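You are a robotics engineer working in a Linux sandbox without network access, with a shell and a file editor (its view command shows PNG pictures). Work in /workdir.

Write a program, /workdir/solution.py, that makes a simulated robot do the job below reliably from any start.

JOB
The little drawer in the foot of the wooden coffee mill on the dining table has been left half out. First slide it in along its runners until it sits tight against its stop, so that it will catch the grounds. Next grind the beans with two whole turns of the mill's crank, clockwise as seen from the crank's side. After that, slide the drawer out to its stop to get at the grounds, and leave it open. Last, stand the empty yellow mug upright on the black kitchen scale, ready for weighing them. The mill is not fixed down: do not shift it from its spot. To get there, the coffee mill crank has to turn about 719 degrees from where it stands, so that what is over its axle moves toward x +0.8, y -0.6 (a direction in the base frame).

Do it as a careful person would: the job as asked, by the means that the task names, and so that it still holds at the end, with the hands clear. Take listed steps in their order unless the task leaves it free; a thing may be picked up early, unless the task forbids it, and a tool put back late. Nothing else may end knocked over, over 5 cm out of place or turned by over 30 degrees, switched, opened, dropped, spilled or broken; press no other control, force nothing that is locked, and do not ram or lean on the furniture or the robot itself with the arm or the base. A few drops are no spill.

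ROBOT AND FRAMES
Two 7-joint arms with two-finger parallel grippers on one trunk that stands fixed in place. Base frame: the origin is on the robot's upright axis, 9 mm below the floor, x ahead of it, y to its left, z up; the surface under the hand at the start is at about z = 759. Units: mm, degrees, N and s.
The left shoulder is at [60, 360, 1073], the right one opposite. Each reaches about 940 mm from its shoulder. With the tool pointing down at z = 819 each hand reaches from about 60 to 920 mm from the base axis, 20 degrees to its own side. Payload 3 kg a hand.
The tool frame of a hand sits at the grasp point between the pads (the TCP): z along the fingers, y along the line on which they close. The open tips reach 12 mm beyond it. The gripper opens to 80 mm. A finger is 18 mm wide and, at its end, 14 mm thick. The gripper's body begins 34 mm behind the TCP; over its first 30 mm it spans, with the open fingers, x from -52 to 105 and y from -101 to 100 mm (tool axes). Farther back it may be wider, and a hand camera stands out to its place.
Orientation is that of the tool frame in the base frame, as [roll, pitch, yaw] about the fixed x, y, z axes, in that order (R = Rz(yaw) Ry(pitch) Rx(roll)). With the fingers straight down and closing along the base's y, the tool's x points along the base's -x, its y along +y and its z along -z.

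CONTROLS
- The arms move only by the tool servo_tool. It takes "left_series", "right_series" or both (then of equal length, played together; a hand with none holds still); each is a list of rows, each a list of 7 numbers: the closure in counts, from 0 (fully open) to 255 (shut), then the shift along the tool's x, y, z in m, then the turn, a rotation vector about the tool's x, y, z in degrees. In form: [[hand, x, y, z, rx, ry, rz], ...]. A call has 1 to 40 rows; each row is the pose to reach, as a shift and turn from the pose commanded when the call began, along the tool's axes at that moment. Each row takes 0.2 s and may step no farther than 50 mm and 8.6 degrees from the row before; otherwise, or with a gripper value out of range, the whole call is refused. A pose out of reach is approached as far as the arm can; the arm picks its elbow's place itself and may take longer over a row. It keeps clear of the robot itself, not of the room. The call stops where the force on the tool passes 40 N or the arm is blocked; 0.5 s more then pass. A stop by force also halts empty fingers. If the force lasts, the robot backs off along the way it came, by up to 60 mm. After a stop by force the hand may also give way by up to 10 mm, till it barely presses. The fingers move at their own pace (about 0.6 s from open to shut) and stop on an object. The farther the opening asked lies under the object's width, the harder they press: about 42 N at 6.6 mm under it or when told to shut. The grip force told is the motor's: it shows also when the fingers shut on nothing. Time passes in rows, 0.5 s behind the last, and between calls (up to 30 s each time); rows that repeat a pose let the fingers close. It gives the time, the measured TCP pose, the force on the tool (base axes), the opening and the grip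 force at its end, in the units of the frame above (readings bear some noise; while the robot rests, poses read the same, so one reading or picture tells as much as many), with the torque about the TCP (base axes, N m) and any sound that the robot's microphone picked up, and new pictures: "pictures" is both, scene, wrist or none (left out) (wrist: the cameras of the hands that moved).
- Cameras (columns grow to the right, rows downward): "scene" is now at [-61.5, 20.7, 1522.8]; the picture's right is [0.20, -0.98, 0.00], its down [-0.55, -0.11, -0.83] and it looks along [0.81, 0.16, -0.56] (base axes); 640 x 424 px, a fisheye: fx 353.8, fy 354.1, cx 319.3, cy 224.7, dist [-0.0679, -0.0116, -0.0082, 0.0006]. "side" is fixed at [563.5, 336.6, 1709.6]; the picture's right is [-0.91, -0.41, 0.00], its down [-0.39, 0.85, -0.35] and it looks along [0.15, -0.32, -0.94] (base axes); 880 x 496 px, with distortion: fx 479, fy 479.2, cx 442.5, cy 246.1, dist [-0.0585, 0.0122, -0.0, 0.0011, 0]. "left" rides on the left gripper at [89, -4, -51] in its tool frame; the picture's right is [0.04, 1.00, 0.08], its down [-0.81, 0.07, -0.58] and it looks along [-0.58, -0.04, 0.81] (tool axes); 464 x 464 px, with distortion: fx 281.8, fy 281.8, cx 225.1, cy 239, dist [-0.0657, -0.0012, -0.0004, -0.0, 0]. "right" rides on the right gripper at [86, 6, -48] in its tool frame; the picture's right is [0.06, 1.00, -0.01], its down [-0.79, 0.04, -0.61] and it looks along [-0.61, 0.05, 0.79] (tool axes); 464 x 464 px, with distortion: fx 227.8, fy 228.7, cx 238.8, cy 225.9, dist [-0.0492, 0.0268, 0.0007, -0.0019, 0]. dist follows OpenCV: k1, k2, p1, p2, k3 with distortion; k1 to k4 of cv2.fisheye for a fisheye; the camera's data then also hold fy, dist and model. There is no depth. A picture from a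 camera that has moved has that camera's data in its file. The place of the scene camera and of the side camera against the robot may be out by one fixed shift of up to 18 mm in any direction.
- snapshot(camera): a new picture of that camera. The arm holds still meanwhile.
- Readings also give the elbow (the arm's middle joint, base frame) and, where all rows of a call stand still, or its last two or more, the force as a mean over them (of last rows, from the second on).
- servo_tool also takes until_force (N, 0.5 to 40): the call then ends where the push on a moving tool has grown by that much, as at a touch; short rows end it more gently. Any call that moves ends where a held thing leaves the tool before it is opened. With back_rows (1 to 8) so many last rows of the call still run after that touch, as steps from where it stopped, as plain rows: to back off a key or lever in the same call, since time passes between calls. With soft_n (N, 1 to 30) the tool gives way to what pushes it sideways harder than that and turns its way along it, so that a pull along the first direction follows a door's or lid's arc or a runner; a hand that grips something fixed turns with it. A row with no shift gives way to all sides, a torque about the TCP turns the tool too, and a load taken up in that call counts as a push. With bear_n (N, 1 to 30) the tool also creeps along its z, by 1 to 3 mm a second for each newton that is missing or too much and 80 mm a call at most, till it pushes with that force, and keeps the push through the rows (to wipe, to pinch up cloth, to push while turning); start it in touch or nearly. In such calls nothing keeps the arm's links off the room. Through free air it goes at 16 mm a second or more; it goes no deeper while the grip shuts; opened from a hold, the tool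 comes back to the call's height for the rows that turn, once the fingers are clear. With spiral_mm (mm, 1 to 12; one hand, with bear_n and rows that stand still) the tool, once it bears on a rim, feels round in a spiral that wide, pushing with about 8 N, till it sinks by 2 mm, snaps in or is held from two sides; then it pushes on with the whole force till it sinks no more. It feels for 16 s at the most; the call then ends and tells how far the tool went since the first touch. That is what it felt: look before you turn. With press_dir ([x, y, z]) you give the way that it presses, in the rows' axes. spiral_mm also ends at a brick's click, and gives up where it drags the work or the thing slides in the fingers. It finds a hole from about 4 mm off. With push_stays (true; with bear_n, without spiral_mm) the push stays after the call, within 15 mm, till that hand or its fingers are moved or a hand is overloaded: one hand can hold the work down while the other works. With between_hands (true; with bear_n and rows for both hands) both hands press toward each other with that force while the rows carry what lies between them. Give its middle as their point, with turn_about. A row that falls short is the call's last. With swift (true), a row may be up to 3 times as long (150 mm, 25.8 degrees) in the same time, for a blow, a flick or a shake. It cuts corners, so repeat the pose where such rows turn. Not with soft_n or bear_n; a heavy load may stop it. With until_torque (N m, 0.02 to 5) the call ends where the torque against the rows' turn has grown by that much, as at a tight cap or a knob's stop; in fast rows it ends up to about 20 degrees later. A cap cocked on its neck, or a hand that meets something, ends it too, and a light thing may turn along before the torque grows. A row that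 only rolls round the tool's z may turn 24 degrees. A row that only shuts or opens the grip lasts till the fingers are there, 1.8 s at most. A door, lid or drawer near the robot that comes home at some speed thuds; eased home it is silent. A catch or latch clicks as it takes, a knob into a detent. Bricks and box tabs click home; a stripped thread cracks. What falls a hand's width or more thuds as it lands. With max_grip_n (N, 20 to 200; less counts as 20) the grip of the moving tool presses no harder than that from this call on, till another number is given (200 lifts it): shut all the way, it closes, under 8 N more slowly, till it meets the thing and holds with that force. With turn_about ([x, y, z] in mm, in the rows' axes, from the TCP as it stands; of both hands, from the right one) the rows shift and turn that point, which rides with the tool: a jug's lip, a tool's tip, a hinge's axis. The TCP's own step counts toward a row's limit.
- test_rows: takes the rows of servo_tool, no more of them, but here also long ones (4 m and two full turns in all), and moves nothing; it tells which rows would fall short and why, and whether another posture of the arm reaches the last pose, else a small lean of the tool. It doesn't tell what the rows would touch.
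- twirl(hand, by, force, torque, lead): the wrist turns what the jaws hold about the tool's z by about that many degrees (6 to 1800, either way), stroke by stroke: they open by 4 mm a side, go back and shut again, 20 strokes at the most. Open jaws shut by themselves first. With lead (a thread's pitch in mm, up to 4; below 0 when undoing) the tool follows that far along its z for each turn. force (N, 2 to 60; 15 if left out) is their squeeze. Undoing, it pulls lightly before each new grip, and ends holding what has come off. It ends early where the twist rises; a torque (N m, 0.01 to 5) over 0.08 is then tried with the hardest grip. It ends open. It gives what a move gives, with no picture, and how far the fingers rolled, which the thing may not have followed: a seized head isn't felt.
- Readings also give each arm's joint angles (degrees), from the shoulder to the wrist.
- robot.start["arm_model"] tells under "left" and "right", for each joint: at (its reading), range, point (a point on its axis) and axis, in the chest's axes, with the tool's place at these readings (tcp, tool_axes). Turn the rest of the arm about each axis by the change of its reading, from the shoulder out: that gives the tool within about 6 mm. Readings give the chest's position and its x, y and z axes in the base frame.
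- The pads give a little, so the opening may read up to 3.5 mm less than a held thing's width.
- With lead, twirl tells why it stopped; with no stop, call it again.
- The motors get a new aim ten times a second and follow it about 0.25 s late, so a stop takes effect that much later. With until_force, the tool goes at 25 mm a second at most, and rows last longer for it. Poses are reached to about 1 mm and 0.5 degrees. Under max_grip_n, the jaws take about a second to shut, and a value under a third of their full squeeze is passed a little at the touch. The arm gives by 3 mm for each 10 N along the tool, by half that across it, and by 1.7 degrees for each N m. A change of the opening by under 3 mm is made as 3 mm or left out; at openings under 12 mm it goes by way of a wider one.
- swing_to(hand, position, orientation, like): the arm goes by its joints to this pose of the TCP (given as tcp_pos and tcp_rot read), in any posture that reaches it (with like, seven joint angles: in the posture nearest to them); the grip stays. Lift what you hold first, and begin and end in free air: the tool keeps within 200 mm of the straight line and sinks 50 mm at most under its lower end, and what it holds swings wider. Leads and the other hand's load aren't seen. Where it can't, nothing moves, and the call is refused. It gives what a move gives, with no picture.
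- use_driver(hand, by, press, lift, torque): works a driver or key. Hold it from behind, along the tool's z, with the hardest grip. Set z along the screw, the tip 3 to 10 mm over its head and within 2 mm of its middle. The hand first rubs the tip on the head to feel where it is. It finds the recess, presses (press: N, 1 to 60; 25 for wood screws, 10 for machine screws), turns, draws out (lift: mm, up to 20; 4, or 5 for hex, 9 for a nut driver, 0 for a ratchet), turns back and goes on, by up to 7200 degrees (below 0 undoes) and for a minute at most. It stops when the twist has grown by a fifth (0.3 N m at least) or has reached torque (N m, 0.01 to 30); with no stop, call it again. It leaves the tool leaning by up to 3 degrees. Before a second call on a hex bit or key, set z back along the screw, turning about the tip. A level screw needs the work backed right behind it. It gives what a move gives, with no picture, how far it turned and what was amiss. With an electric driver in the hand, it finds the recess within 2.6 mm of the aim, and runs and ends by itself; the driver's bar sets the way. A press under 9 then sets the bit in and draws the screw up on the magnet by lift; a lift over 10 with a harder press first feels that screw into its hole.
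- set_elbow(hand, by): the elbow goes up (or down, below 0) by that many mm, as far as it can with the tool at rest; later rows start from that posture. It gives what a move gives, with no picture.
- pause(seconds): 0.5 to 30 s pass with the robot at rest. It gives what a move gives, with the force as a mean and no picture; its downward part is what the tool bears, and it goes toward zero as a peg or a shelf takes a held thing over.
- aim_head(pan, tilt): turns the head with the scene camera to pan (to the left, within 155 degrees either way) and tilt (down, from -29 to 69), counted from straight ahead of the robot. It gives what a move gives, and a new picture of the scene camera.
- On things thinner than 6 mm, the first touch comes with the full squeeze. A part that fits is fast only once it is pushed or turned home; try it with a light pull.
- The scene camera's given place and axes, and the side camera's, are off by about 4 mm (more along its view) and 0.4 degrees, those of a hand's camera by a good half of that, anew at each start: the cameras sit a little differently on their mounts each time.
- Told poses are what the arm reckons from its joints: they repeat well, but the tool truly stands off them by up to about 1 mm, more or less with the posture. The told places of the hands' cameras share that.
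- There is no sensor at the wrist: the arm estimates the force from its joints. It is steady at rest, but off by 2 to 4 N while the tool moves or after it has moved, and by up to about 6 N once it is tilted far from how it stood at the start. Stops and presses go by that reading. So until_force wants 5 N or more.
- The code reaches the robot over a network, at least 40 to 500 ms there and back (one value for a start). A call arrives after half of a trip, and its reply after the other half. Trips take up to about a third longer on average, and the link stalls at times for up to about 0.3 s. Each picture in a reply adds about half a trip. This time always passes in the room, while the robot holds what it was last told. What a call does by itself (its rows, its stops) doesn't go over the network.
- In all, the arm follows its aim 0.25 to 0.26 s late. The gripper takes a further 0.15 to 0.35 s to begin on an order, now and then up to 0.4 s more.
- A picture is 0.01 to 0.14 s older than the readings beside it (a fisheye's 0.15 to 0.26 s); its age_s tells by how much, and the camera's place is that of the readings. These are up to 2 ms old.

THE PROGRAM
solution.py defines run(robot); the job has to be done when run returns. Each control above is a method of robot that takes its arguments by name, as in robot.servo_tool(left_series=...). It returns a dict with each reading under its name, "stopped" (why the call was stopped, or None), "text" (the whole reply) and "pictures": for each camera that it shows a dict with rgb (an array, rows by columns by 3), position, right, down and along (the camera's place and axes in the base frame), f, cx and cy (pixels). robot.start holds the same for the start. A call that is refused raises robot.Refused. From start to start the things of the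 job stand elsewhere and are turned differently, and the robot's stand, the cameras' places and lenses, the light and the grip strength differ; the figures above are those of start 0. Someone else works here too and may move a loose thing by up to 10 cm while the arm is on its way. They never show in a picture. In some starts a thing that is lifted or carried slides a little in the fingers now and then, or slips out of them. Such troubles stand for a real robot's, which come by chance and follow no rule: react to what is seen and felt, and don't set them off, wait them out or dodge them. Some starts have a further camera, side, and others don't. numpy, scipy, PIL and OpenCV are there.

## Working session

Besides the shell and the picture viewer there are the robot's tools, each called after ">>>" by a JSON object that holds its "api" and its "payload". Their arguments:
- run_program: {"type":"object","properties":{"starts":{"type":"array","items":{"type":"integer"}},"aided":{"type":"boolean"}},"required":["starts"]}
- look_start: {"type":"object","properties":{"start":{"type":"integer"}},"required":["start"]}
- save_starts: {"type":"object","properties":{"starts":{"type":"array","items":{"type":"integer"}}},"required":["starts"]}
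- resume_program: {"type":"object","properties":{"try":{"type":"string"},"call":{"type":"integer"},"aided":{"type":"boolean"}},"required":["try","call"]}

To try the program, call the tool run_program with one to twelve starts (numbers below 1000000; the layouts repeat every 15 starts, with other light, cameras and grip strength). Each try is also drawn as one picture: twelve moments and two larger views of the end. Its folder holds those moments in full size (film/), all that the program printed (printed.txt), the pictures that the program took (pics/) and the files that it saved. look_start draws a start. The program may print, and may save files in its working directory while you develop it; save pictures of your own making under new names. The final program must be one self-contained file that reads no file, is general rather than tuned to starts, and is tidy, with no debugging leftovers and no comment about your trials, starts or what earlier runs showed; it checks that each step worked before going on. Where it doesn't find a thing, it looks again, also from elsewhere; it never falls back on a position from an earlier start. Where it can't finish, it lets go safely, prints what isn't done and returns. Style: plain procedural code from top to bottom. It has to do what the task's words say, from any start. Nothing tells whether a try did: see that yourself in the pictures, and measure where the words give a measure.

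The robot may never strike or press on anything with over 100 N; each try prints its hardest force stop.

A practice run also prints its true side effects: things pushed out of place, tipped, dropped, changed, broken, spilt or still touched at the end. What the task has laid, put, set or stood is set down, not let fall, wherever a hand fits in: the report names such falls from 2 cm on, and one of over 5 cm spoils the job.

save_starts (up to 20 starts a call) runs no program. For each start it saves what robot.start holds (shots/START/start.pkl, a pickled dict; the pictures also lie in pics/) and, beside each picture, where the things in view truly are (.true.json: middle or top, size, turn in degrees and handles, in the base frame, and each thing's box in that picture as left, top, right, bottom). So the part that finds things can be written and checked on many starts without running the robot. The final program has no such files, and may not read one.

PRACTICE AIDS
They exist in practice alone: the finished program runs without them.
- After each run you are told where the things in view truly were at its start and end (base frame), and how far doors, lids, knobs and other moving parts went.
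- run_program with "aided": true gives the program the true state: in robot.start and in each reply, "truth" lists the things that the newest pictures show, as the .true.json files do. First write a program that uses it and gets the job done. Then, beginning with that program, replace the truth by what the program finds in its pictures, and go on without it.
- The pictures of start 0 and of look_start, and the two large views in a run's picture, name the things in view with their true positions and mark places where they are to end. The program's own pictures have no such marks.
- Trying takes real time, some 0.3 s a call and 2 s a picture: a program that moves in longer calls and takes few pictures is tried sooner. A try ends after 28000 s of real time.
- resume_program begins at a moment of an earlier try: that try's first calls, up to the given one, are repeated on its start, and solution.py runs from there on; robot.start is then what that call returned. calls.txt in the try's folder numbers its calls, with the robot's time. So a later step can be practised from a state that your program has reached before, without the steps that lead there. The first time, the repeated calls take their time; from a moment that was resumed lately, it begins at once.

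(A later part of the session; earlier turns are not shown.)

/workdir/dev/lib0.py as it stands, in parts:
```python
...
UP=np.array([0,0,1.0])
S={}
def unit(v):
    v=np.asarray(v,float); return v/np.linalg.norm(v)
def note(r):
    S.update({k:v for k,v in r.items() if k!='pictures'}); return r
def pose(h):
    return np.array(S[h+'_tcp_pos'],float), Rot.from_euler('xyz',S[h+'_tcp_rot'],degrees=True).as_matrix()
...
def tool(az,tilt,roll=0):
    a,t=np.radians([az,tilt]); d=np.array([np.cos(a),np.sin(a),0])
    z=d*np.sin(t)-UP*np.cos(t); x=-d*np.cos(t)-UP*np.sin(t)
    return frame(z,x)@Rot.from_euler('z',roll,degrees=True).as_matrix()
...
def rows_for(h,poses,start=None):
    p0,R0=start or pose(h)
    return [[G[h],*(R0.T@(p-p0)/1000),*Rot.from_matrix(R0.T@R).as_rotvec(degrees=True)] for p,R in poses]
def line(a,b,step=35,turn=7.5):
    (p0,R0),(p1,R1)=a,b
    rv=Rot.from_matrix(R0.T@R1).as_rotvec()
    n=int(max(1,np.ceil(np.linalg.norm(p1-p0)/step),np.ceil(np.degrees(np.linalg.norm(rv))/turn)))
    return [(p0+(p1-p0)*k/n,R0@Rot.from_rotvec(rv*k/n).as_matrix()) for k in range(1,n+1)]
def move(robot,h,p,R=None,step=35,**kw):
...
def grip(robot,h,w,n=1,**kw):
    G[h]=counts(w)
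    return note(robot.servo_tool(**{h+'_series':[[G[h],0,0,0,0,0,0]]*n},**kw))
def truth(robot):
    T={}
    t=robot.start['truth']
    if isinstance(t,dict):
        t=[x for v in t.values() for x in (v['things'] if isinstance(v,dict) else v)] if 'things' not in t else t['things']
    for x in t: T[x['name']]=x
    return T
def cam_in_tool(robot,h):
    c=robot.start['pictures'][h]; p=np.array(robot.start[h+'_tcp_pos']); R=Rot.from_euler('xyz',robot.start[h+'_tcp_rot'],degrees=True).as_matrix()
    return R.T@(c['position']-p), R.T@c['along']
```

>>> {"api": "run_program", "payload": {"starts": [12], "aided": true}}

```text
start 12: the program ran to its end; ended at 66 s after 46 calls; force stops 0; side effects: mill drawer was not taken as far as it goes; picture: runs/007_start12/film.png
truly, at the start (base frame, mm): coffee mill drawer middle [805.0, 70.0, 768.0], slid to 34.0 (shut 0.0, open 65.0); coffee mill crank middle [822.0, -32.0, 835.0], turned to 1.4 degrees (shut 0.0, open 360.0); mug middle [841.0, -281.0, 786.0], turned -137.0 degrees; kitchen scale pan top [768.0, 336.0, 758.0], turned -92.0 degrees; kitchen scale tare button middle [662.0, 286.0, 759.0], slid to -0.0 (shut 0.0, open 2.0); kitchen scale middle [750.0, 337.0, 749.0], turned -92.0 degrees; coffee mill middle [838.0, 44.0, 826.0], turned -129.0 degrees
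truly, at the end (base frame, mm): coffee mill drawer middle [806.0, 70.0, 768.0], slid to 34.0 (shut 0.0, open 65.0); coffee mill crank middle [822.0, -33.0, 834.0], turned to 2.3 degrees (shut 0.0, open 360.0); mug middle [841.0, -281.0, 786.0], turned -137.0 degrees; kitchen scale pan top [768.0, 336.0, 758.0], turned -92.0 degrees; coffee mill middle [839.0, 43.0, 826.0], turned -129.0 degrees; kitchen scale tare button middle [662.0, 286.0, 759.0], slid to -0.0 (shut 0.0, open 2.0); teaspoon middle [1010.0, -189.0, 747.0], turned 50.0 degrees; kitchen scale middle [750.0, 337.0, 749.0], turned -92.0 degrees; chess rook middle [851.0, -413.0, 776.0], turned -171.0 degrees; chess knight middle [895.0, -405.0, 779.0], turned -171.0 degrees; chess bishop middle [940.0, -398.0, 782.0], turned -171.0 degrees; chess queen middle [984.0, -391.0, 786.0], turned -171.0 degrees; chess pawn middle [858.0, -457.0, 773.0], turned 99.0 degrees; chess king middle [1028.0, -384.0, 789.0], turned -171.0 degrees; chess pawn middle [902.0, -450.0, 773.0], turned 99.0 degrees; chess pawn middle [947.0, -443.0, 773.0], turned 99.0 degrees
truly, parts that move: coffee mill drawer slides from 0 (shut) to 65 (open) mm: 34 at the start, 34 to 34 on the way, 34 at the end; coffee mill crank turns from 0 (shut) to 360 (open) degrees: 1.4 at the start, -17.2 to 21.5 on the way, 2.3 at the end; kitchen scale tare button slides from 0 (shut) to 2 (open) mm: -0 at the start, -0 to -0 on the way, -0 at the end
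w 39.9 a 0 rho 0 M -0.13 F 0.5 1.7 0.9 e -0.1 0.2 0.1 er -0.2
w 39.9 a 0 rho 12 M -0.14 F 0.9 0.3 1.0 e -0.4 0.2 -0.2 er -0.3
w 39.9 a 0 rho 0 M 0.05 F 0.9 0.4 1.2 e -0.5 -0.2 0.4 er 0.1
w 39.9 a 0 rho -12 M -0.01 F 1.5 1.0 0.1 e -0.7 0.1 0.3 er -0.2
w 39.9 a 0 rho 0 M -0.19 F 2.0 1.2 0.7 e -0.1 0.1 -0.1 er -0.3
w 39.9 a 10 rho 10 M -0.04 F 0.8 1.4 0.0 e -0.4 -0.4 -0.2 er -0.3
w 39.9 a 20 rho 20 M -0.16 F 1.6 -0.1 1.0 e -0.6 -0.1 0.6 er -0.1
w 39.9 a 10 rho 10 M -0.04 F 1.8 1.1 1.7 e -0.4 0.0 0.3 er -0.1
w 39.9 a 0 rho 0 M -0.06 F 0.2 0.8 0.9 e -0.8 -0.1 -0.3 er 0.0
w 39.9 a -10 rho -10 M -0.09 F 1.4 1.8 -0.6 e -0.2 0.3 0.3 er -0.2
w 39.9 a -20 rho -20 M -0.24 F 2.6 1.5 0.1 e -0.7 0.3 0.0 er 0.0
w 39.9 a -10 rho -10 M -0.06 F 1.6 0.8 0.6 e -0.0 0.1 0.3 er -0.3
w 39.9 a 0 rho 0 M -0.05 F 1.1 0.0 -0.0 e -0.8 0.2 -0.3 er -0.2
w 17.5 a 0 rho 0 M -0.17 F 1.2 0.9 0.5 e -0.4 0.1 -0.3 er -0.2 crank 1.5 [807.0, 3.0, 835.0] [0.62, 0.78, 0.0]
w 17.5 a 0 rho 12 M -0.12 F 1.6 2.0 0.1 e -0.1 0.2 -0.6 er -0.6 crank 3.3 [807.0, 3.0, 835.0] [0.62, 0.78, 0.0]
w 17.5 a 0 rho 0 M 0.21 F 2.2 4.3 3.3 e -0.5 -0.2 5.1 er 0.1 crank -3.8 [807.0, 3.0, 835.0] [0.62, 0.78, 0.0]
w 17.5 a 0 rho -12 M -0.10 F 2.5 3.5 3.7 e -1.0 -0.2 4.0 er 0.1 crank -4.2 [807.0, 3.0, 835.0] [0.62, 0.78, 0.0]
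w 17.5 a 0 rho 0 M -0.31 F 2.1 0.6 -4.6 e -0.7 0.3 0.2 er -0.5 crank 1.2 [807.0, 3.0, 835.0] [0.62, 0.78, 0.0]
w 17.5 a 10 rho 10 M -0.05 F 1.7 2.0 0.2 e -0.8 0.2 1.3 er -0.2 crank 10.3 [807.0, 3.0, 835.0] [0.62, 0.78, 0.0]
w 17.5 a 20 rho 20 M -0.00 F 1.7 0.3 2.4 e -0.4 0.4 -0.1 er 0.0 crank 21.5 [807.0, 3.0, 835.0] [0.63, 0.78, 0.0]
w 17.5 a 10 rho 10 M -0.05 F 1.4 2.3 0.8 e -0.5 0.5 -0.4 er -0.2 crank 12.2 [807.0, 3.0, 835.0] [0.63, 0.78, 0.0]
w 17.5 a 0 rho 0 M -0.09 F 0.8 4.2 -2.0 e -0.7 0.6 -0.9 er -0.2 crank 2.8 [807.0, 3.0, 835.0] [0.63, 0.78, 0.0]
w 17.5 a -10 rho -10 M -0.14 F 1.5 2.0 -2.5 e -0.4 0.7 -0.5 er -0.4 crank -7.5 [807.0, 3.0, 835.0] [0.63, 0.78, 0.0]
w 17.5 a -20 rho -20 M -0.44 F 3.2 2.6 -2.6 e -0.7 0.7 -1.1 er -0.3 crank -17.2 [807.0, 3.0, 835.0] [0.63, 0.78, 0.0]
w 17.5 a -10 rho -10 M -0.05 F 1.8 1.3 -0.1 e -0.4 0.5 -0.4 er -0.3 crank -7.7 [807.0, 3.0, 835.0] [0.63, 0.78, 0.0]
w 17.5 a 0 rho 0 M -0.10 F 2.7 2.3 1.4 e -0.2 0.5 -0.4 er -0.1 crank 2.3 [807.0, 3.0, 835.0] [0.63, 0.78, 0.0]
```

```bash
cd /workdir; cat > dev/x6.py <<'E'
def show(robot,tag,cam='side'):
    r=robot.snapshot(camera=cam)
    T={t['name']:t for t in r['truth']}
    d=T.get('coffee mill drawer',{});c=T.get('coffee mill crank',{})
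    print(tag,'crank',c.get('now'),c.get('pivot'),c.get('axis'))
    return r
def run(robot):
    note(robot.start)
    T=truth(robot)
    cr=T['coffee mill crank']; v=unit(cr['axis']); u=np.cross(UP,v)
    C=np.array(cr['pivot'])+50*v; C[2]-=95
    M=lambda q:C+u*q[0]-v*q[1]+UP*q[2]
    av=np.degrees(np.arctan2(v[1],v[0]))
    R=tool(av,32)
    def hd(a): b=np.radians(a); return np.array([-50*np.cos(b),0,95-50*np.sin(b)])
    def push(a,gap=0):
        b=np.radians(a); nx,nz=np.sin(b),-np.cos(b); dn=max(-nz,0)
        return hd(a)+[-(8.5+gap)*nx-14*np.tanh(nx/.3),85,(8.5+gap)*dn+4+11*np.tanh(dn/.3)]
    def cradle(a,dz=20): return hd(a)+[0,86,-dz]
    out=np.array([0,27,0])
    def go(Q,tag):
        P=[];a=pose('right')
        for q in Q: P+=line(P[-1] if P else a,(M(q),R),8)
        P+=[P[-1]]*2
        while P:
            r=note(robot.servo_tool(right_series=rows_for('right',P[:40],a)));a=P[:40][-1];P=P[40:]
        F=np.array(S['right_ft_force']);e=pose('right')[0]-a[0]
        show(robot,'%s F %.1f %.1f %.1f e %.1f %.1f %.1f %s'%(tag,F@u,-F@v,F[2],e@u,-e@v,e[2],r['stopped']),'right' if 'in' in tag else 'side')
    grip(robot,'right',0)
    move(robot,'right',M(push(1,10))-R[:,2]*80,R)
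    go([push(1,10)],'pre')
    for k in (0,360):
        go([push(a) for a in range(5,91,5)],'90')
        go([push(a) for a in range(95,131,5)],'130')
        go([push(130,4),push(130,4)+out,cradle(130,25)+out,cradle(130,25)],'in')
        go([cradle(a) for a in range(130,181,5)],'180')
        go([cradle(a) for a in range(185,221,5)],'220')
        go([cradle(a) for a in range(225,256,5)],'255')
        go([cradle(255,25),cradle(255,25)+out,push(255,6)+out,push(255,6)],'behind')
        go([push(a) for a in range(255,311,5)],'310')
        go([push(a) for a in range(315,361,5)],'360')
    move(robot,'right',M(push(1,10))-R[:,2]*80,R)
E
cat dev/lib0.py dev/x6.py > solution.py
```

```text
(no output)
```

>>> {"api": "run_program", "payload": {"starts": [12], "aided": true}}

```text
start 12: the program ran to its end; ended at 78 s after 41 calls; force stops 0; side effects: mill drawer was not taken as far as it goes; picture: runs/008_start12/film.png
truly, at the start (base frame, mm): coffee mill drawer middle [805.0, 70.0, 768.0], slid to 34.0 (shut 0.0, open 65.0); coffee mill crank middle [822.0, -32.0, 835.0], turned to 1.4 degrees (shut 0.0, open 360.0); mug middle [841.0, -281.0, 786.0], turned -137.0 degrees; kitchen scale pan top [768.0, 336.0, 758.0], turned -92.0 degrees; kitchen scale tare button middle [662.0, 286.0, 759.0], slid to -0.0 (shut 0.0, open 2.0); kitchen scale middle [750.0, 337.0, 749.0], turned -92.0 degrees; coffee mill middle [838.0, 44.0, 826.0], turned -129.0 degrees
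truly, at the end (base frame, mm): coffee mill drawer middle [805.0, 68.0, 768.0], slid to 34.0 (shut 0.0, open 65.0); coffee mill crank middle [825.0, -34.0, 835.0], turned to 720.3 degrees (shut 0.0, open 360.0); mug middle [841.0, -281.0, 786.0], turned -137.0 degrees; kitchen scale pan top [768.0, 336.0, 758.0], turned -92.0 degrees; coffee mill middle [839.0, 42.0, 826.0], turned -127.0 degrees; kitchen scale tare button middle [662.0, 286.0, 759.0], slid to -0.0 (shut 0.0, open 2.0); teaspoon middle [1010.0, -189.0, 747.0], turned 50.0 degrees; kitchen scale middle [750.0, 337.0, 749.0], turned -92.0 degrees; chess rook middle [851.0, -413.0, 776.0], turned -171.0 degrees; chess knight middle [895.0, -405.0, 779.0], turned -171.0 degrees; chess bishop middle [940.0, -398.0, 782.0], turned -171.0 degrees; chess queen middle [984.0, -391.0, 786.0], turned -171.0 degrees; chess king middle [1028.0, -384.0, 789.0], turned -171.0 degrees; chess pawn middle [858.0, -457.0, 773.0], turned 99.0 degrees; chess pawn middle [902.0, -450.0, 773.0], turned 99.0 degrees; chess pawn middle [947.0, -443.0, 773.0], turned 99.0 degrees
truly, parts that move: coffee mill drawer slides from 0 (shut) to 65 (open) mm: 34 at the start, 34 to 34 on the way, 34 at the end; coffee mill crank turns from 0 (shut) to 360 (open) degrees: 1.4 at the start, 1.4 to 720.3 on the way, 720.3 at the end; kitchen scale tare button slides from 0 (shut) to 2 (open) mm: -0 at the start, -0 to -0 on the way, -0 at the end
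pre F 1.0 0.3 0.3 e 0.4 -1.2 0.1 None crank 1.4 [806.0, 4.0, 835.0] [0.63, 0.78, 0.0]
90 F 0.3 1.9 0.3 e 0.4 -0.0 0.6 None crank 90.1 [806.0, 4.0, 835.0] [0.63, 0.78, 0.0]
130 F 0.7 -0.1 -0.2 e -0.1 0.5 0.3 None crank 131.6 [806.0, 4.0, 835.0] [0.63, 0.78, 0.0]
in F -0.0 2.3 -0.7 e 0.3 0.4 -0.4 None crank 131.6 [806.0, 4.0, 835.0] [0.63, 0.78, 0.0]
180 F 1.9 1.6 -1.1 e -0.8 -0.8 -0.3 None crank 177.7 [806.0, 4.0, 835.0] [0.62, 0.78, 0.0]
220 F 1.2 0.4 -2.9 e 0.4 0.6 0.2 None crank 217.4 [806.0, 4.0, 835.0] [0.62, 0.78, 0.0]
255 F 2.4 -0.5 -1.3 e 0.0 0.2 0.3 None crank 252.1 [806.0, 4.0, 835.0] [0.62, 0.78, 0.0]
behind F 0.7 1.0 1.1 e 0.0 -0.5 0.1 None crank 252.2 [806.0, 4.0, 835.0] [0.62, 0.78, 0.0]
310 F 3.8 0.4 -0.1 e 1.2 -0.4 -1.0 None crank 307.6 [807.0, 3.0, 835.0] [0.62, 0.79, 0.0]
360 F 2.0 -0.3 0.3 e -1.6 0.4 1.2 None crank 359.7 [808.0, 2.0, 835.0] [0.61, 0.79, 0.0]
90 F -1.0 2.9 -0.1 e 0.7 0.1 -0.4 None crank 453.0 [808.0, 2.0, 835.0] [0.61, 0.79, 0.0]
130 F -1.0 -0.4 -0.4 e -0.9 -0.1 0.1 None crank 494.7 [808.0, 2.0, 835.0] [0.61, 0.79, 0.0]
in F 0.9 0.1 0.9 e 0.9 -0.1 -0.5 None crank 494.8 [808.0, 2.0, 835.0] [0.61, 0.79, 0.0]
180 F 0.9 1.1 -2.2 e -0.7 -0.1 0.2 None crank 538.0 [808.0, 2.0, 835.0] [0.61, 0.79, 0.0]
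220 F -1.6 1.9 -3.3 e -1.3 0.5 -0.4 None crank 576.7 [808.0, 2.0, 835.0] [0.61, 0.79, 0.0]
255 F 3.6 0.6 -2.8 e 1.6 -0.7 -0.1 None crank 608.2 [808.0, 2.0, 835.0] [0.61, 0.79, 0.0]
behind F 1.8 0.7 -0.3 e -0.2 0.6 0.7 None crank 608.7 [808.0, 2.0, 835.0] [0.61, 0.79, 0.0]
310 F 4.6 -1.2 0.1 e 0.7 -0.8 -0.4 None crank 665.9 [808.0, 2.0, 835.0] [0.61, 0.8, 0.0]
360 F 0.1 0.6 0.3 e -1.6 0.9 0.6 None crank 720.3 [808.0, 2.0, 835.0] [0.6, 0.8, 0.0]
```

```bash
cd /workdir; cat > dev/x7.py <<'E'
SH={'left':np.array([60,360,1073.]),'right':np.array([60,-360,1073.])}
def run(robot):
    note(robot.start)
    T=truth(robot); out=[]
    park={'left':(np.array([450,480,1100.]),tool(0,0)),'right':(np.array([450,-480,1100.]),tool(0,0))}
    for h in park: move(robot,h,*park[h],step=45)
    r=note(robot.aim_head(pan=0,tilt=40))
    T.update({t['name']:t for t in r['truth']})
    out.append(('scene',r['pictures']['scene'],None,r['truth']))
    cr=T['coffee mill crank']; v=unit(cr['axis']); u=np.cross(UP,v)
    C=np.array(cr['pivot'])+50*v; C[2]-=95
    av=np.degrees(np.arctan2(v[1],v[0]))
    def look(h,tag,target,az,tilt,dist):
        cp,ca=cam_in_tool(robot,h); R=tool(az,tilt)
        p=target-dist*(R@unit(ca+np.array([0.16,0,0.11])))-R@cp
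        move(robot,h,p,R,step=45); shot(h,tag)
    def shot(h,tag):
        r=robot.snapshot(camera=h); out.append((tag,r['pictures'][h],pose(h),[t for t in r['truth'] if not t['name'].startswith('chess')]))
    def bearing(h,p): d=p-SH[h]; return np.degrees(np.arctan2(d[1],d[0]))
    for k,(a,t,d) in enumerate(((-10,10,330),(-35,15,260),(15,30,260))): look('right','mill right',C+85*UP,av+a,t,d)
    m=T['mug']; y=np.radians(m['yaw']); mc=np.array(m['centre'])-19.5*np.array([np.cos(y),np.sin(y),0]); mc[2]=C[2]
    move(robot,'right',pose('right')[0]+[0,0,40])
    look('right','mug far',mc+60*UP,bearing('right',mc),5,300)
    R=tool(bearing('right',mc),15); move(robot,'right',mc+200*UP-37*R[:,1]-R[:,2]*20,R); shot('right','mug near')
    move(robot,'right',*park['right'],step=45)
    sc=np.array(T['kitchen scale']['centre']); look('left','scale',sc,bearing('left',sc),0,380)
    for k,(a,t,d) in enumerate(((10,10,330),(35,15,260),(-15,30,260))): look('left','mill left',C+85*UP,av-90+a,t,d)
    pickle.dump(out,open('views.pkl','wb'))
E
cat dev/lib0.py dev/x7.py > solution.py
```

```text
(no output)
```

>>> {"api": "run_program", "payload": {"starts": [15,16,17,18,19,20,21,22], "aided": true}}

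```text
start 15: the program ran to its end; ended at 39 s after 23 calls; force stops 0; side effects: mill drawer was not taken as far as it goes; picture: runs/009_start15/film.png
truly, at the start (base frame, mm): coffee mill drawer middle [780.0, 61.0, 787.0], slid to 30.0 (shut 0.0, open 65.0); coffee mill crank middle [793.0, -39.0, 853.0], turned to 1.4 degrees (shut 0.0, open 360.0); mug middle [750.0, -273.0, 805.0], turned 160.0 degrees; kitchen scale pan top [745.0, 319.0, 777.0], turned -102.0 degrees; kitchen scale tare button middle [632.0, 286.0, 778.0], slid to -0.0 (shut 0.0, open 2.0); kitchen scale middle [728.0, 322.0, 768.0], turned -102.0 degrees; spray bottle trigger middle [901.0, 481.0, 984.0], turned to -0.0 degrees (shut 0.0, open 20.0); coffee mill middle [810.0, 36.0, 845.0], turned -129.0 degrees; spray bottle middle [868.0, 497.0, 894.0], turned 154.0 degrees; chess rook middle [744.0, -494.0, 795.0], turned -144.0 degrees; chess knight middle [780.0, -467.0, 798.0], turned -144.0 degrees; chess bishop middle [816.0, -441.0, 801.0], turned -144.0 degrees; chess queen middle [852.0, -414.0, 805.0], turned -144.0 degrees
truly, at the end (base frame, mm): coffee mill drawer middle [780.0, 61.0, 787.0], slid to 30.0 (shut 0.0, open 65.0); coffee mill crank middle [793.0, -39.0, 853.0], turned to 1.4 degrees (shut 0.0, open 360.0); mug middle [750.0, -273.0, 805.0], turned 160.0 degrees; kitchen scale pan top [745.0, 319.0, 777.0], turned -102.0 degrees; coffee mill middle [810.0, 36.0, 845.0], turned -129.0 degrees; kitchen scale middle [728.0, 322.0, 768.0], turned -102.0 degrees; spray bottle trigger middle [901.0, 481.0, 984.0], turned to -0.0 degrees (shut 0.0, open 20.0); spray bottle middle [868.0, 497.0, 894.0], turned 154.0 degrees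; chess rook middle [744.0, -494.0, 795.0], turned -144.0 degrees; teaspoon middle [972.0, -202.0, 766.0], turned 166.0 degrees; rice jar middle [1142.0, -11.0, 819.0], turned 95.0 degrees
truly, parts that move: coffee mill drawer slides from 0 (shut) to 65 (open) mm: 30 at the start, 30 to 30 on the way, 30 at the end; coffee mill crank turns from 0 (shut) to 360 (open) degrees: 1.4 at the start, 1.4 to 1.4 on the way, 1.4 at the end; kitchen scale tare button slides from 0 (shut) to 2 (open) mm: -0 at the start, -0 to -0 on the way, -0 at the end; spray bottle trigger turns from 0 (shut) to 20 (open) degrees: -0 at the start, -0 to -0 on the way, -0 at the end

start 16: the program ran to its end; ended at 34 s after 23 calls; force stops 0; side effects: mill drawer was not taken as far as it goes; picture: runs/009_start16/film.png
truly, at the start (base frame, mm): coffee mill drawer middle [805.0, 79.0, 768.0], slid to 30.0 (shut 0.0, open 65.0); coffee mill crank middle [815.0, -22.0, 835.0], turned to 1.4 degrees (shut 0.0, open 360.0); mug middle [647.0, -15.0, 787.0], turned -23.0 degrees; kitchen scale pan top [772.0, 366.0, 759.0], turned -67.0 degrees; kitchen scale tare button middle [698.0, 275.0, 760.0], slid to -0.0 (shut 0.0, open 2.0); kitchen scale middle [755.0, 359.0, 750.0], turned -67.0 degrees; chess knight middle [765.0, -489.0, 780.0], turned -148.0 degrees; chess bishop middle [803.0, -465.0, 783.0], turned -148.0 degrees; chess rook middle [727.0, -513.0, 777.0], turned -148.0 degrees; chess queen middle [841.0, -441.0, 787.0], turned -148.0 degrees; chess king middle [879.0, -417.0, 790.0], turned -148.0 degrees; coffee mill middle [834.0, 54.0, 826.0], turned -131.0 degrees; chess pawn middle [789.0, -527.0, 774.0], turned 122.0 degrees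; chess bishop middle [917.0, -393.0, 783.0], turned -148.0 degrees; chess pawn middle [751.0, -551.0, 774.0], turned 122.0 degrees; chess pawn middle [827.0, -503.0, 774.0], turned 122.0 degrees
truly, at the end (base frame, mm): coffee mill drawer middle [805.0, 79.0, 768.0], slid to 30.0 (shut 0.0, open 65.0); coffee mill crank middle [815.0, -22.0, 835.0], turned to 1.4 degrees (shut 0.0, open 360.0); mug middle [647.0, -15.0, 787.0], turned -23.0 degrees; kitchen scale pan top [772.0, 366.0, 759.0], turned -67.0 degrees; coffee mill middle [834.0, 54.0, 826.0], turned -131.0 degrees; kitchen scale tare button middle [698.0, 275.0, 760.0], slid to -0.0 (shut 0.0, open 2.0); kitchen scale middle [755.0, 359.0, 750.0], turned -67.0 degrees; spray bottle trigger middle [897.0, 551.0, 966.0], turned to -0.0 degrees (shut 0.0, open 20.0); chess rook middle [727.0, -513.0, 777.0], turned -148.0 degrees; bowl middle [1166.0, 224.0, 771.0], turned 56.0 degrees
truly, parts that move: coffee mill drawer slides from 0 (shut) to 65 (open) mm: 30 at the start, 30 to 30 on the way, 30 at the end; coffee mill crank turns from 0 (shut) to 360 (open) degrees: 1.4 at the start, 1.4 to 1.4 on the way, 1.4 at the end; kitchen scale tare button slides from 0 (shut) to 2 (open) mm: -0 at the start, -0 to -0 on the way, -0 at the end; spray bottle trigger turns from 0 (shut) to 20 (open) degrees: -0 at the start, -0 to -0 on the way, -0 at the end

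start 17: the program ran to its end; ended at 35 s after 23 calls; force stops 0; side effects: mill drawer was not taken as far as it goes; picture: runs/009_start17/film.png
truly, at the start (base frame, mm): coffee mill drawer middle [738.0, -89.0, 776.0], slid to 28.2 (shut 0.0, open 65.0); coffee mill crank middle [730.0, -189.0, 843.0], turned to 1.4 degrees (shut 0.0, open 360.0); mug middle [688.0, -366.0, 794.0], turned -123.0 degrees; kitchen scale pan top [765.0, 174.0, 766.0], turned -95.0 degrees; kitchen scale tare button middle [656.0, 128.0, 767.0], slid to -0.0 (shut 0.0, open 2.0); kitchen scale middle [747.0, 175.0, 757.0], turned -95.0 degrees; chess rook middle [662.0, -619.0, 784.0], turned -166.0 degrees; coffee mill middle [762.0, -118.0, 834.0], turned -141.0 degrees; chess knight middle [706.0, -608.0, 787.0], turned -166.0 degrees; spray bottle trigger middle [906.0, 354.0, 974.0], turned to -0.0 degrees (shut 0.0, open 20.0); chess bishop middle [750.0, -598.0, 790.0], turned -166.0 degrees; spray bottle middle [870.0, 361.0, 883.0], turned 170.0 degrees; chess pawn middle [673.0, -663.0, 781.0], turned 104.0 degrees; chess queen middle [793.0, -587.0, 794.0], turned -166.0 degrees; chess pawn middle [717.0, -652.0, 781.0], turned 104.0 degrees; chess pawn middle [761.0, -641.0, 781.0], turned 104.0 degrees
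truly, at the end (base frame, mm): coffee mill drawer middle [738.0, -89.0, 776.0], slid to 28.2 (shut 0.0, open 65.0); coffee mill crank middle [730.0, -189.0, 843.0], turned to 1.4 degrees (shut 0.0, open 360.0); mug middle [688.0, -366.0, 794.0], turned -123.0 degrees; kitchen scale pan top [765.0, 174.0, 766.0], turned -95.0 degrees; coffee mill middle [762.0, -118.0, 834.0], turned -141.0 degrees; kitchen scale tare button middle [656.0, 128.0, 767.0], slid to -0.0 (shut 0.0, open 2.0); kitchen scale middle [747.0, 175.0, 757.0], turned -95.0 degrees; chess rook middle [662.0, -619.0, 784.0], turned -166.0 degrees; spray bottle trigger middle [906.0, 354.0, 974.0], turned to -0.0 degrees (shut 0.0, open 20.0); spray bottle middle [870.0, 361.0, 883.0], turned 170.0 degrees; teaspoon middle [921.0, -323.0, 755.0], turned 50.0 degrees; chess knight middle [706.0, -608.0, 787.0], turned -166.0 degrees; chess pawn middle [673.0, -663.0, 781.0], turned 104.0 degrees
truly, parts that move: coffee mill drawer slides from 0 (shut) to 65 (open) mm: 28.2 at the start, 28.2 to 28.2 on the way, 28.2 at the end; coffee mill crank turns from 0 (shut) to 360 (open) degrees: 1.4 at the start, 1.4 to 1.4 on the way, 1.4 at the end; kitchen scale tare button slides from 0 (shut) to 2 (open) mm: -0 at the start, -0 to -0 on the way, -0 at the end; spray bottle trigger turns from 0 (shut) to 20 (open) degrees: -0 at the start, -0 to -0 on the way, -0 at the end

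start 18: the program ran to its end; ended at 30 s after 23 calls; force stops 0; side effects: mill drawer was not taken as far as it goes; picture: runs/009_start18/film.png
truly, at the start (base frame, mm): coffee mill drawer middle [774.0, 34.0, 774.0], slid to 34.2 (shut 0.0, open 65.0); coffee mill crank middle [781.0, -69.0, 840.0], turned to 1.4 degrees (shut 0.0, open 360.0); mug middle [698.0, -197.0, 792.0], turned 112.0 degrees; kitchen scale pan top [771.0, 297.0, 764.0], turned -84.0 degrees; kitchen scale tare button middle [673.0, 232.0, 765.0], slid to -0.0 (shut 0.0, open 2.0); kitchen scale middle [753.0, 295.0, 755.0], turned -84.0 degrees; chess rook middle [782.0, -512.0, 782.0], turned -157.0 degrees; chess knight middle [823.0, -494.0, 785.0], turned -157.0 degrees; coffee mill middle [804.0, 5.0, 832.0], turned -134.0 degrees; chess bishop middle [864.0, -476.0, 788.0], turned -157.0 degrees; chess pawn middle [800.0, -554.0, 779.0], turned 113.0 degrees; spray bottle trigger middle [1001.0, 502.0, 971.0], turned to -0.0 degrees (shut 0.0, open 20.0); chess queen middle [906.0, -459.0, 792.0], turned -157.0 degrees; chess pawn middle [841.0, -536.0, 779.0], turned 113.0 degrees
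truly, at the end (base frame, mm): coffee mill drawer middle [774.0, 34.0, 774.0], slid to 34.2 (shut 0.0, open 65.0); coffee mill crank middle [781.0, -69.0, 840.0], turned to 1.4 degrees (shut 0.0, open 360.0); mug middle [698.0, -197.0, 792.0], turned 112.0 degrees; kitchen scale pan top [771.0, 297.0, 764.0], turned -84.0 degrees; coffee mill middle [804.0, 5.0, 832.0], turned -134.0 degrees; kitchen scale tare button middle [673.0, 232.0, 765.0], slid to -0.0 (shut 0.0, open 2.0); kitchen scale middle [753.0, 295.0, 755.0], turned -84.0 degrees; teaspoon middle [981.0, -205.0, 753.0], turned 50.0 degrees
truly, parts that move: coffee mill drawer slides from 0 (shut) to 65 (open) mm: 34.2 at the start, 34.2 to 34.2 on the way, 34.2 at the end; coffee mill crank turns from 0 (shut) to 360 (open) degrees: 1.4 at the start, 1.4 to 1.4 on the way, 1.4 at the end; kitchen scale tare button slides from 0 (shut) to 2 (open) mm: -0 at the start, -0 to -0 on the way, -0 at the end; spray bottle trigger turns from 0 (shut) to 20 (open) degrees: -0 at the start, -0 to -0 on the way, -0 at the end

start 19: the program ran to its end; ended at 39 s after 23 calls; force stops 0; side effects: mill drawer was not taken as far as it goes; picture: runs/009_start19/film.png
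truly, at the start (base frame, mm): coffee mill drawer middle [731.0, 19.0, 784.0], slid to 30.0 (shut 0.0, open 65.0); coffee mill crank middle [729.0, -82.0, 850.0], turned to 1.4 degrees (shut 0.0, open 360.0); mug middle [809.0, -279.0, 802.0], turned -152.0 degrees; kitchen scale pan top [746.0, 293.0, 774.0], turned -81.0 degrees; kitchen scale tare button middle [652.0, 223.0, 775.0], slid to -0.0 (shut 0.0, open 2.0); coffee mill middle [757.0, -10.0, 842.0], turned -137.0 degrees; kitchen scale middle [729.0, 290.0, 765.0], turned -81.0 degrees; chess rook middle [682.0, -483.0, 792.0], turned -170.0 degrees; chess knight middle [726.0, -475.0, 795.0], turned -170.0 degrees; chess bishop middle [771.0, -468.0, 798.0], turned -170.0 degrees; chess queen middle [815.0, -460.0, 802.0], turned -170.0 degrees; chess pawn middle [690.0, -527.0, 789.0], turned 100.0 degrees; chess king middle [859.0, -452.0, 805.0], turned -170.0 degrees; chess pawn middle [778.0, -512.0, 789.0], turned 100.0 degrees; teaspoon middle [950.0, -298.0, 763.0], turned 120.0 degrees; chess pawn middle [823.0, -504.0, 789.0], turned 100.0 degrees
truly, at the end (base frame, mm): coffee mill drawer middle [731.0, 19.0, 784.0], slid to 30.0 (shut 0.0, open 65.0); coffee mill crank middle [729.0, -82.0, 850.0], turned to 1.4 degrees (shut 0.0, open 360.0); mug middle [809.0, -279.0, 802.0], turned -152.0 degrees; kitchen scale pan top [746.0, 293.0, 774.0], turned -81.0 degrees; coffee mill middle [757.0, -10.0, 842.0], turned -137.0 degrees; kitchen scale tare button middle [652.0, 223.0, 775.0], slid to -0.0 (shut 0.0, open 2.0); kitchen scale middle [729.0, 290.0, 765.0], turned -81.0 degrees; chess rook middle [682.0, -483.0, 792.0], turned -170.0 degrees; spray bottle trigger middle [908.0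, 431.0, 981.0], turned to -0.0 degrees (shut 0.0, open 20.0); chess pawn middle [690.0, -527.0, 789.0], turned 100.0 degrees; spray bottle middle [872.0, 438.0, 891.0], turned 169.0 degrees; chess knight middle [726.0, -475.0, 795.0], turned -170.0 degrees; chess pawn middle [734.0, -520.0, 789.0], turned 100.0 degrees; bowl middle [1090.0, 57.0, 787.0], turned 133.0 degrees; chess bishop middle [771.0, -468.0, 798.0], turned -170.0 degrees
truly, parts that move: coffee mill drawer slides from 0 (shut) to 65 (open) mm: 30 at the start, 30 to 30 on the way, 30 at the end; coffee mill crank turns from 0 (shut) to 360 (open) degrees: 1.4 at the start, 1.4 to 1.4 on the way, 1.4 at the end; kitchen scale tare button slides from 0 (shut) to 2 (open) mm: -0 at the start, -0 to -0 on the way, -0 at the end; spray bottle trigger turns from 0 (shut) to 20 (open) degrees: -0 at the start, -0 to -0 on the way, -0 at the end
move off by 3.7 left [ 682.   62. 1068.]

start 20: the program ran to its end; ended at 33 s after 23 calls; force stops 0; side effects: mill drawer was not taken as far as it goes; picture: runs/009_start20/film.png
truly, at the start (base frame, mm): coffee mill drawer middle [802.0, 78.0, 781.0], slid to 34.1 (shut 0.0, open 65.0); coffee mill crank middle [811.0, -25.0, 847.0], turned to 1.4 degrees (shut 0.0, open 360.0); mug middle [701.0, -264.0, 799.0], turned 105.0 degrees; kitchen scale pan top [785.0, 344.0, 771.0], turned -97.0 degrees; kitchen scale tare button middle [675.0, 303.0, 772.0], slid to -0.0 (shut 0.0, open 2.0); kitchen scale middle [768.0, 347.0, 762.0], turned -97.0 degrees; coffee mill middle [833.0, 49.0, 839.0], turned -133.0 degrees
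truly, at the end (base frame, mm): coffee mill drawer middle [802.0, 78.0, 781.0], slid to 34.1 (shut 0.0, open 65.0); coffee mill crank middle [811.0, -25.0, 847.0], turned to 1.4 degrees (shut 0.0, open 360.0); mug middle [701.0, -264.0, 799.0], turned 105.0 degrees; kitchen scale pan top [785.0, 344.0, 771.0], turned -97.0 degrees; coffee mill middle [833.0, 49.0, 839.0], turned -133.0 degrees; kitchen scale tare button middle [675.0, 303.0, 772.0], slid to -0.0 (shut 0.0, open 2.0); kitchen scale middle [768.0, 347.0, 762.0], turned -97.0 degrees; chess rook middle [731.0, -571.0, 789.0], turned -126.0 degrees; spray bottle trigger middle [1006.0, 526.0, 978.0], turned to -0.0 degrees (shut 0.0, open 20.0); chess knight middle [758.0, -534.0, 792.0], turned -126.0 degrees
truly, parts that move: coffee mill drawer slides from 0 (shut) to 65 (open) mm: 34.1 at the start, 34.1 to 34.1 on the way, 34.1 at the end; coffee mill crank turns from 0 (shut) to 360 (open) degrees: 1.4 at the start, 1.4 to 1.4 on the way, 1.4 at the end; kitchen scale tare button slides from 0 (shut) to 2 (open) mm: -0 at the start, -0 to -0 on the way, -0 at the end; spray bottle trigger turns from 0 (shut) to 20 (open) degrees: -0 at the start, -0 to -0 on the way, -0 at the end

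start 21: the program ran to its end; ended at 30 s after 23 calls; force stops 0; side effects: mill drawer was not taken as far as it goes; picture: runs/009_start21/film.png
truly, at the start (base frame, mm): coffee mill drawer middle [804.0, -18.0, 771.0], slid to 30.0 (shut 0.0, open 65.0); coffee mill crank middle [800.0, -118.0, 837.0], turned to 1.4 degrees (shut 0.0, open 360.0); mug middle [634.0, -196.0, 789.0], turned 110.0 degrees; kitchen scale pan top [807.0, 249.0, 761.0], turned -110.0 degrees; kitchen scale tare button middle [690.0, 234.0, 762.0], slid to -0.0 (shut 0.0, open 2.0); coffee mill middle [829.0, -47.0, 829.0], turned -139.0 degrees; kitchen scale middle [790.0, 256.0, 752.0], turned -110.0 degrees
truly, at the end (base frame, mm): coffee mill drawer middle [804.0, -18.0, 771.0], slid to 30.0 (shut 0.0, open 65.0); coffee mill crank middle [800.0, -118.0, 837.0], turned to 1.4 degrees (shut 0.0, open 360.0); mug middle [634.0, -196.0, 789.0], turned 110.0 degrees; kitchen scale pan top [807.0, 249.0, 761.0], turned -110.0 degrees; coffee mill middle [829.0, -47.0, 829.0], turned -139.0 degrees; kitchen scale tare button middle [690.0, 234.0, 762.0], slid to -0.0 (shut 0.0, open 2.0); kitchen scale middle [790.0, 256.0, 752.0], turned -110.0 degrees; spray bottle trigger middle [945.0, 381.0, 968.0], turned to -0.0 degrees (shut 0.0, open 20.0); chess rook middle [696.0, -570.0, 779.0], turned -168.0 degrees; spray bottle middle [939.0, 417.0, 878.0], turned 99.0 degrees; chess pawn middle [706.0, -614.0, 776.0], turned 102.0 degrees; chess knight middle [740.0, -560.0, 782.0], turned -168.0 degrees
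truly, parts that move: coffee mill drawer slides from 0 (shut) to 65 (open) mm: 30 at the start, 30 to 30 on the way, 30 at the end; coffee mill crank turns from 0 (shut) to 360 (open) degrees: 1.4 at the start, 1.4 to 1.4 on the way, 1.4 at the end; kitchen scale tare button slides from 0 (shut) to 2 (open) mm: -0 at the start, -0 to -0 on the way, -0 at the end; spray bottle trigger turns from 0 (shut) to 20 (open) degrees: -0 at the start, -0 to -0 on the way, -0 at the end

start 22: the program ran to its end; ended at 31 s after 23 calls; force stops 0; side effects: mill drawer was not taken as far as it goes; picture: runs/009_start22/film.png
truly, at the start (base frame, mm): coffee mill drawer middle [775.0, 52.0, 782.0], slid to 30.0 (shut 0.0, open 65.0); coffee mill crank middle [785.0, -48.0, 848.0], turned to 1.4 degrees (shut 0.0, open 360.0); mug middle [812.0, -119.0, 800.0], turned 179.0 degrees; kitchen scale pan top [752.0, 333.0, 772.0], turned -101.0 degrees; kitchen scale tare button middle [640.0, 298.0, 773.0], slid to -0.0 (shut 0.0, open 2.0); coffee mill middle [804.0, 27.0, 840.0], turned -130.0 degrees; kitchen scale middle [734.0, 336.0, 763.0], turned -101.0 degrees; chess rook middle [838.0, -468.0, 790.0], turned -177.0 degrees; spray bottle trigger middle [932.0, 481.0, 979.0], turned to -0.0 degrees (shut 0.0, open 20.0); chess knight middle [883.0, -466.0, 793.0], turned -177.0 degrees; chess pawn middle [841.0, -513.0, 787.0], turned 93.0 degrees; chess bishop middle [928.0, -463.0, 796.0], turned -177.0 degrees; teaspoon middle [1020.0, -169.0, 761.0], turned 130.0 degrees; chess pawn middle [886.0, -511.0, 787.0], turned 93.0 degrees; spray bottle middle [906.0, 507.0, 889.0], turned 135.0 degrees
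truly, at the end (base frame, mm): coffee mill drawer middle [775.0, 52.0, 782.0], slid to 30.0 (shut 0.0, open 65.0); coffee mill crank middle [785.0, -48.0, 848.0], turned to 1.4 degrees (shut 0.0, open 360.0); mug middle [812.0, -119.0, 800.0], turned 179.0 degrees; kitchen scale pan top [752.0, 333.0, 772.0], turned -101.0 degrees; coffee mill middle [804.0, 27.0, 840.0], turned -130.0 degrees; kitchen scale middle [734.0, 336.0, 763.0], turned -101.0 degrees; spray bottle trigger middle [932.0, 481.0, 979.0], turned to -0.0 degrees (shut 0.0, open 20.0); teaspoon middle [1020.0, -169.0, 761.0], turned 130.0 degrees
truly, parts that move: coffee mill drawer slides from 0 (shut) to 65 (open) mm: 30 at the start, 30 to 30 on the way, 30 at the end; coffee mill crank turns from 0 (shut) to 360 (open) degrees: 1.4 at the start, 1.4 to 1.4 on the way, 1.4 at the end; kitchen scale tare button slides from 0 (shut) to 2 (open) mm: -0 at the start, -0 to -0 on the way, -0 at the end; spray bottle trigger turns from 0 (shut) to 20 (open) degrees: -0 at the start, -0 to -0 on the way, -0 at the end
```

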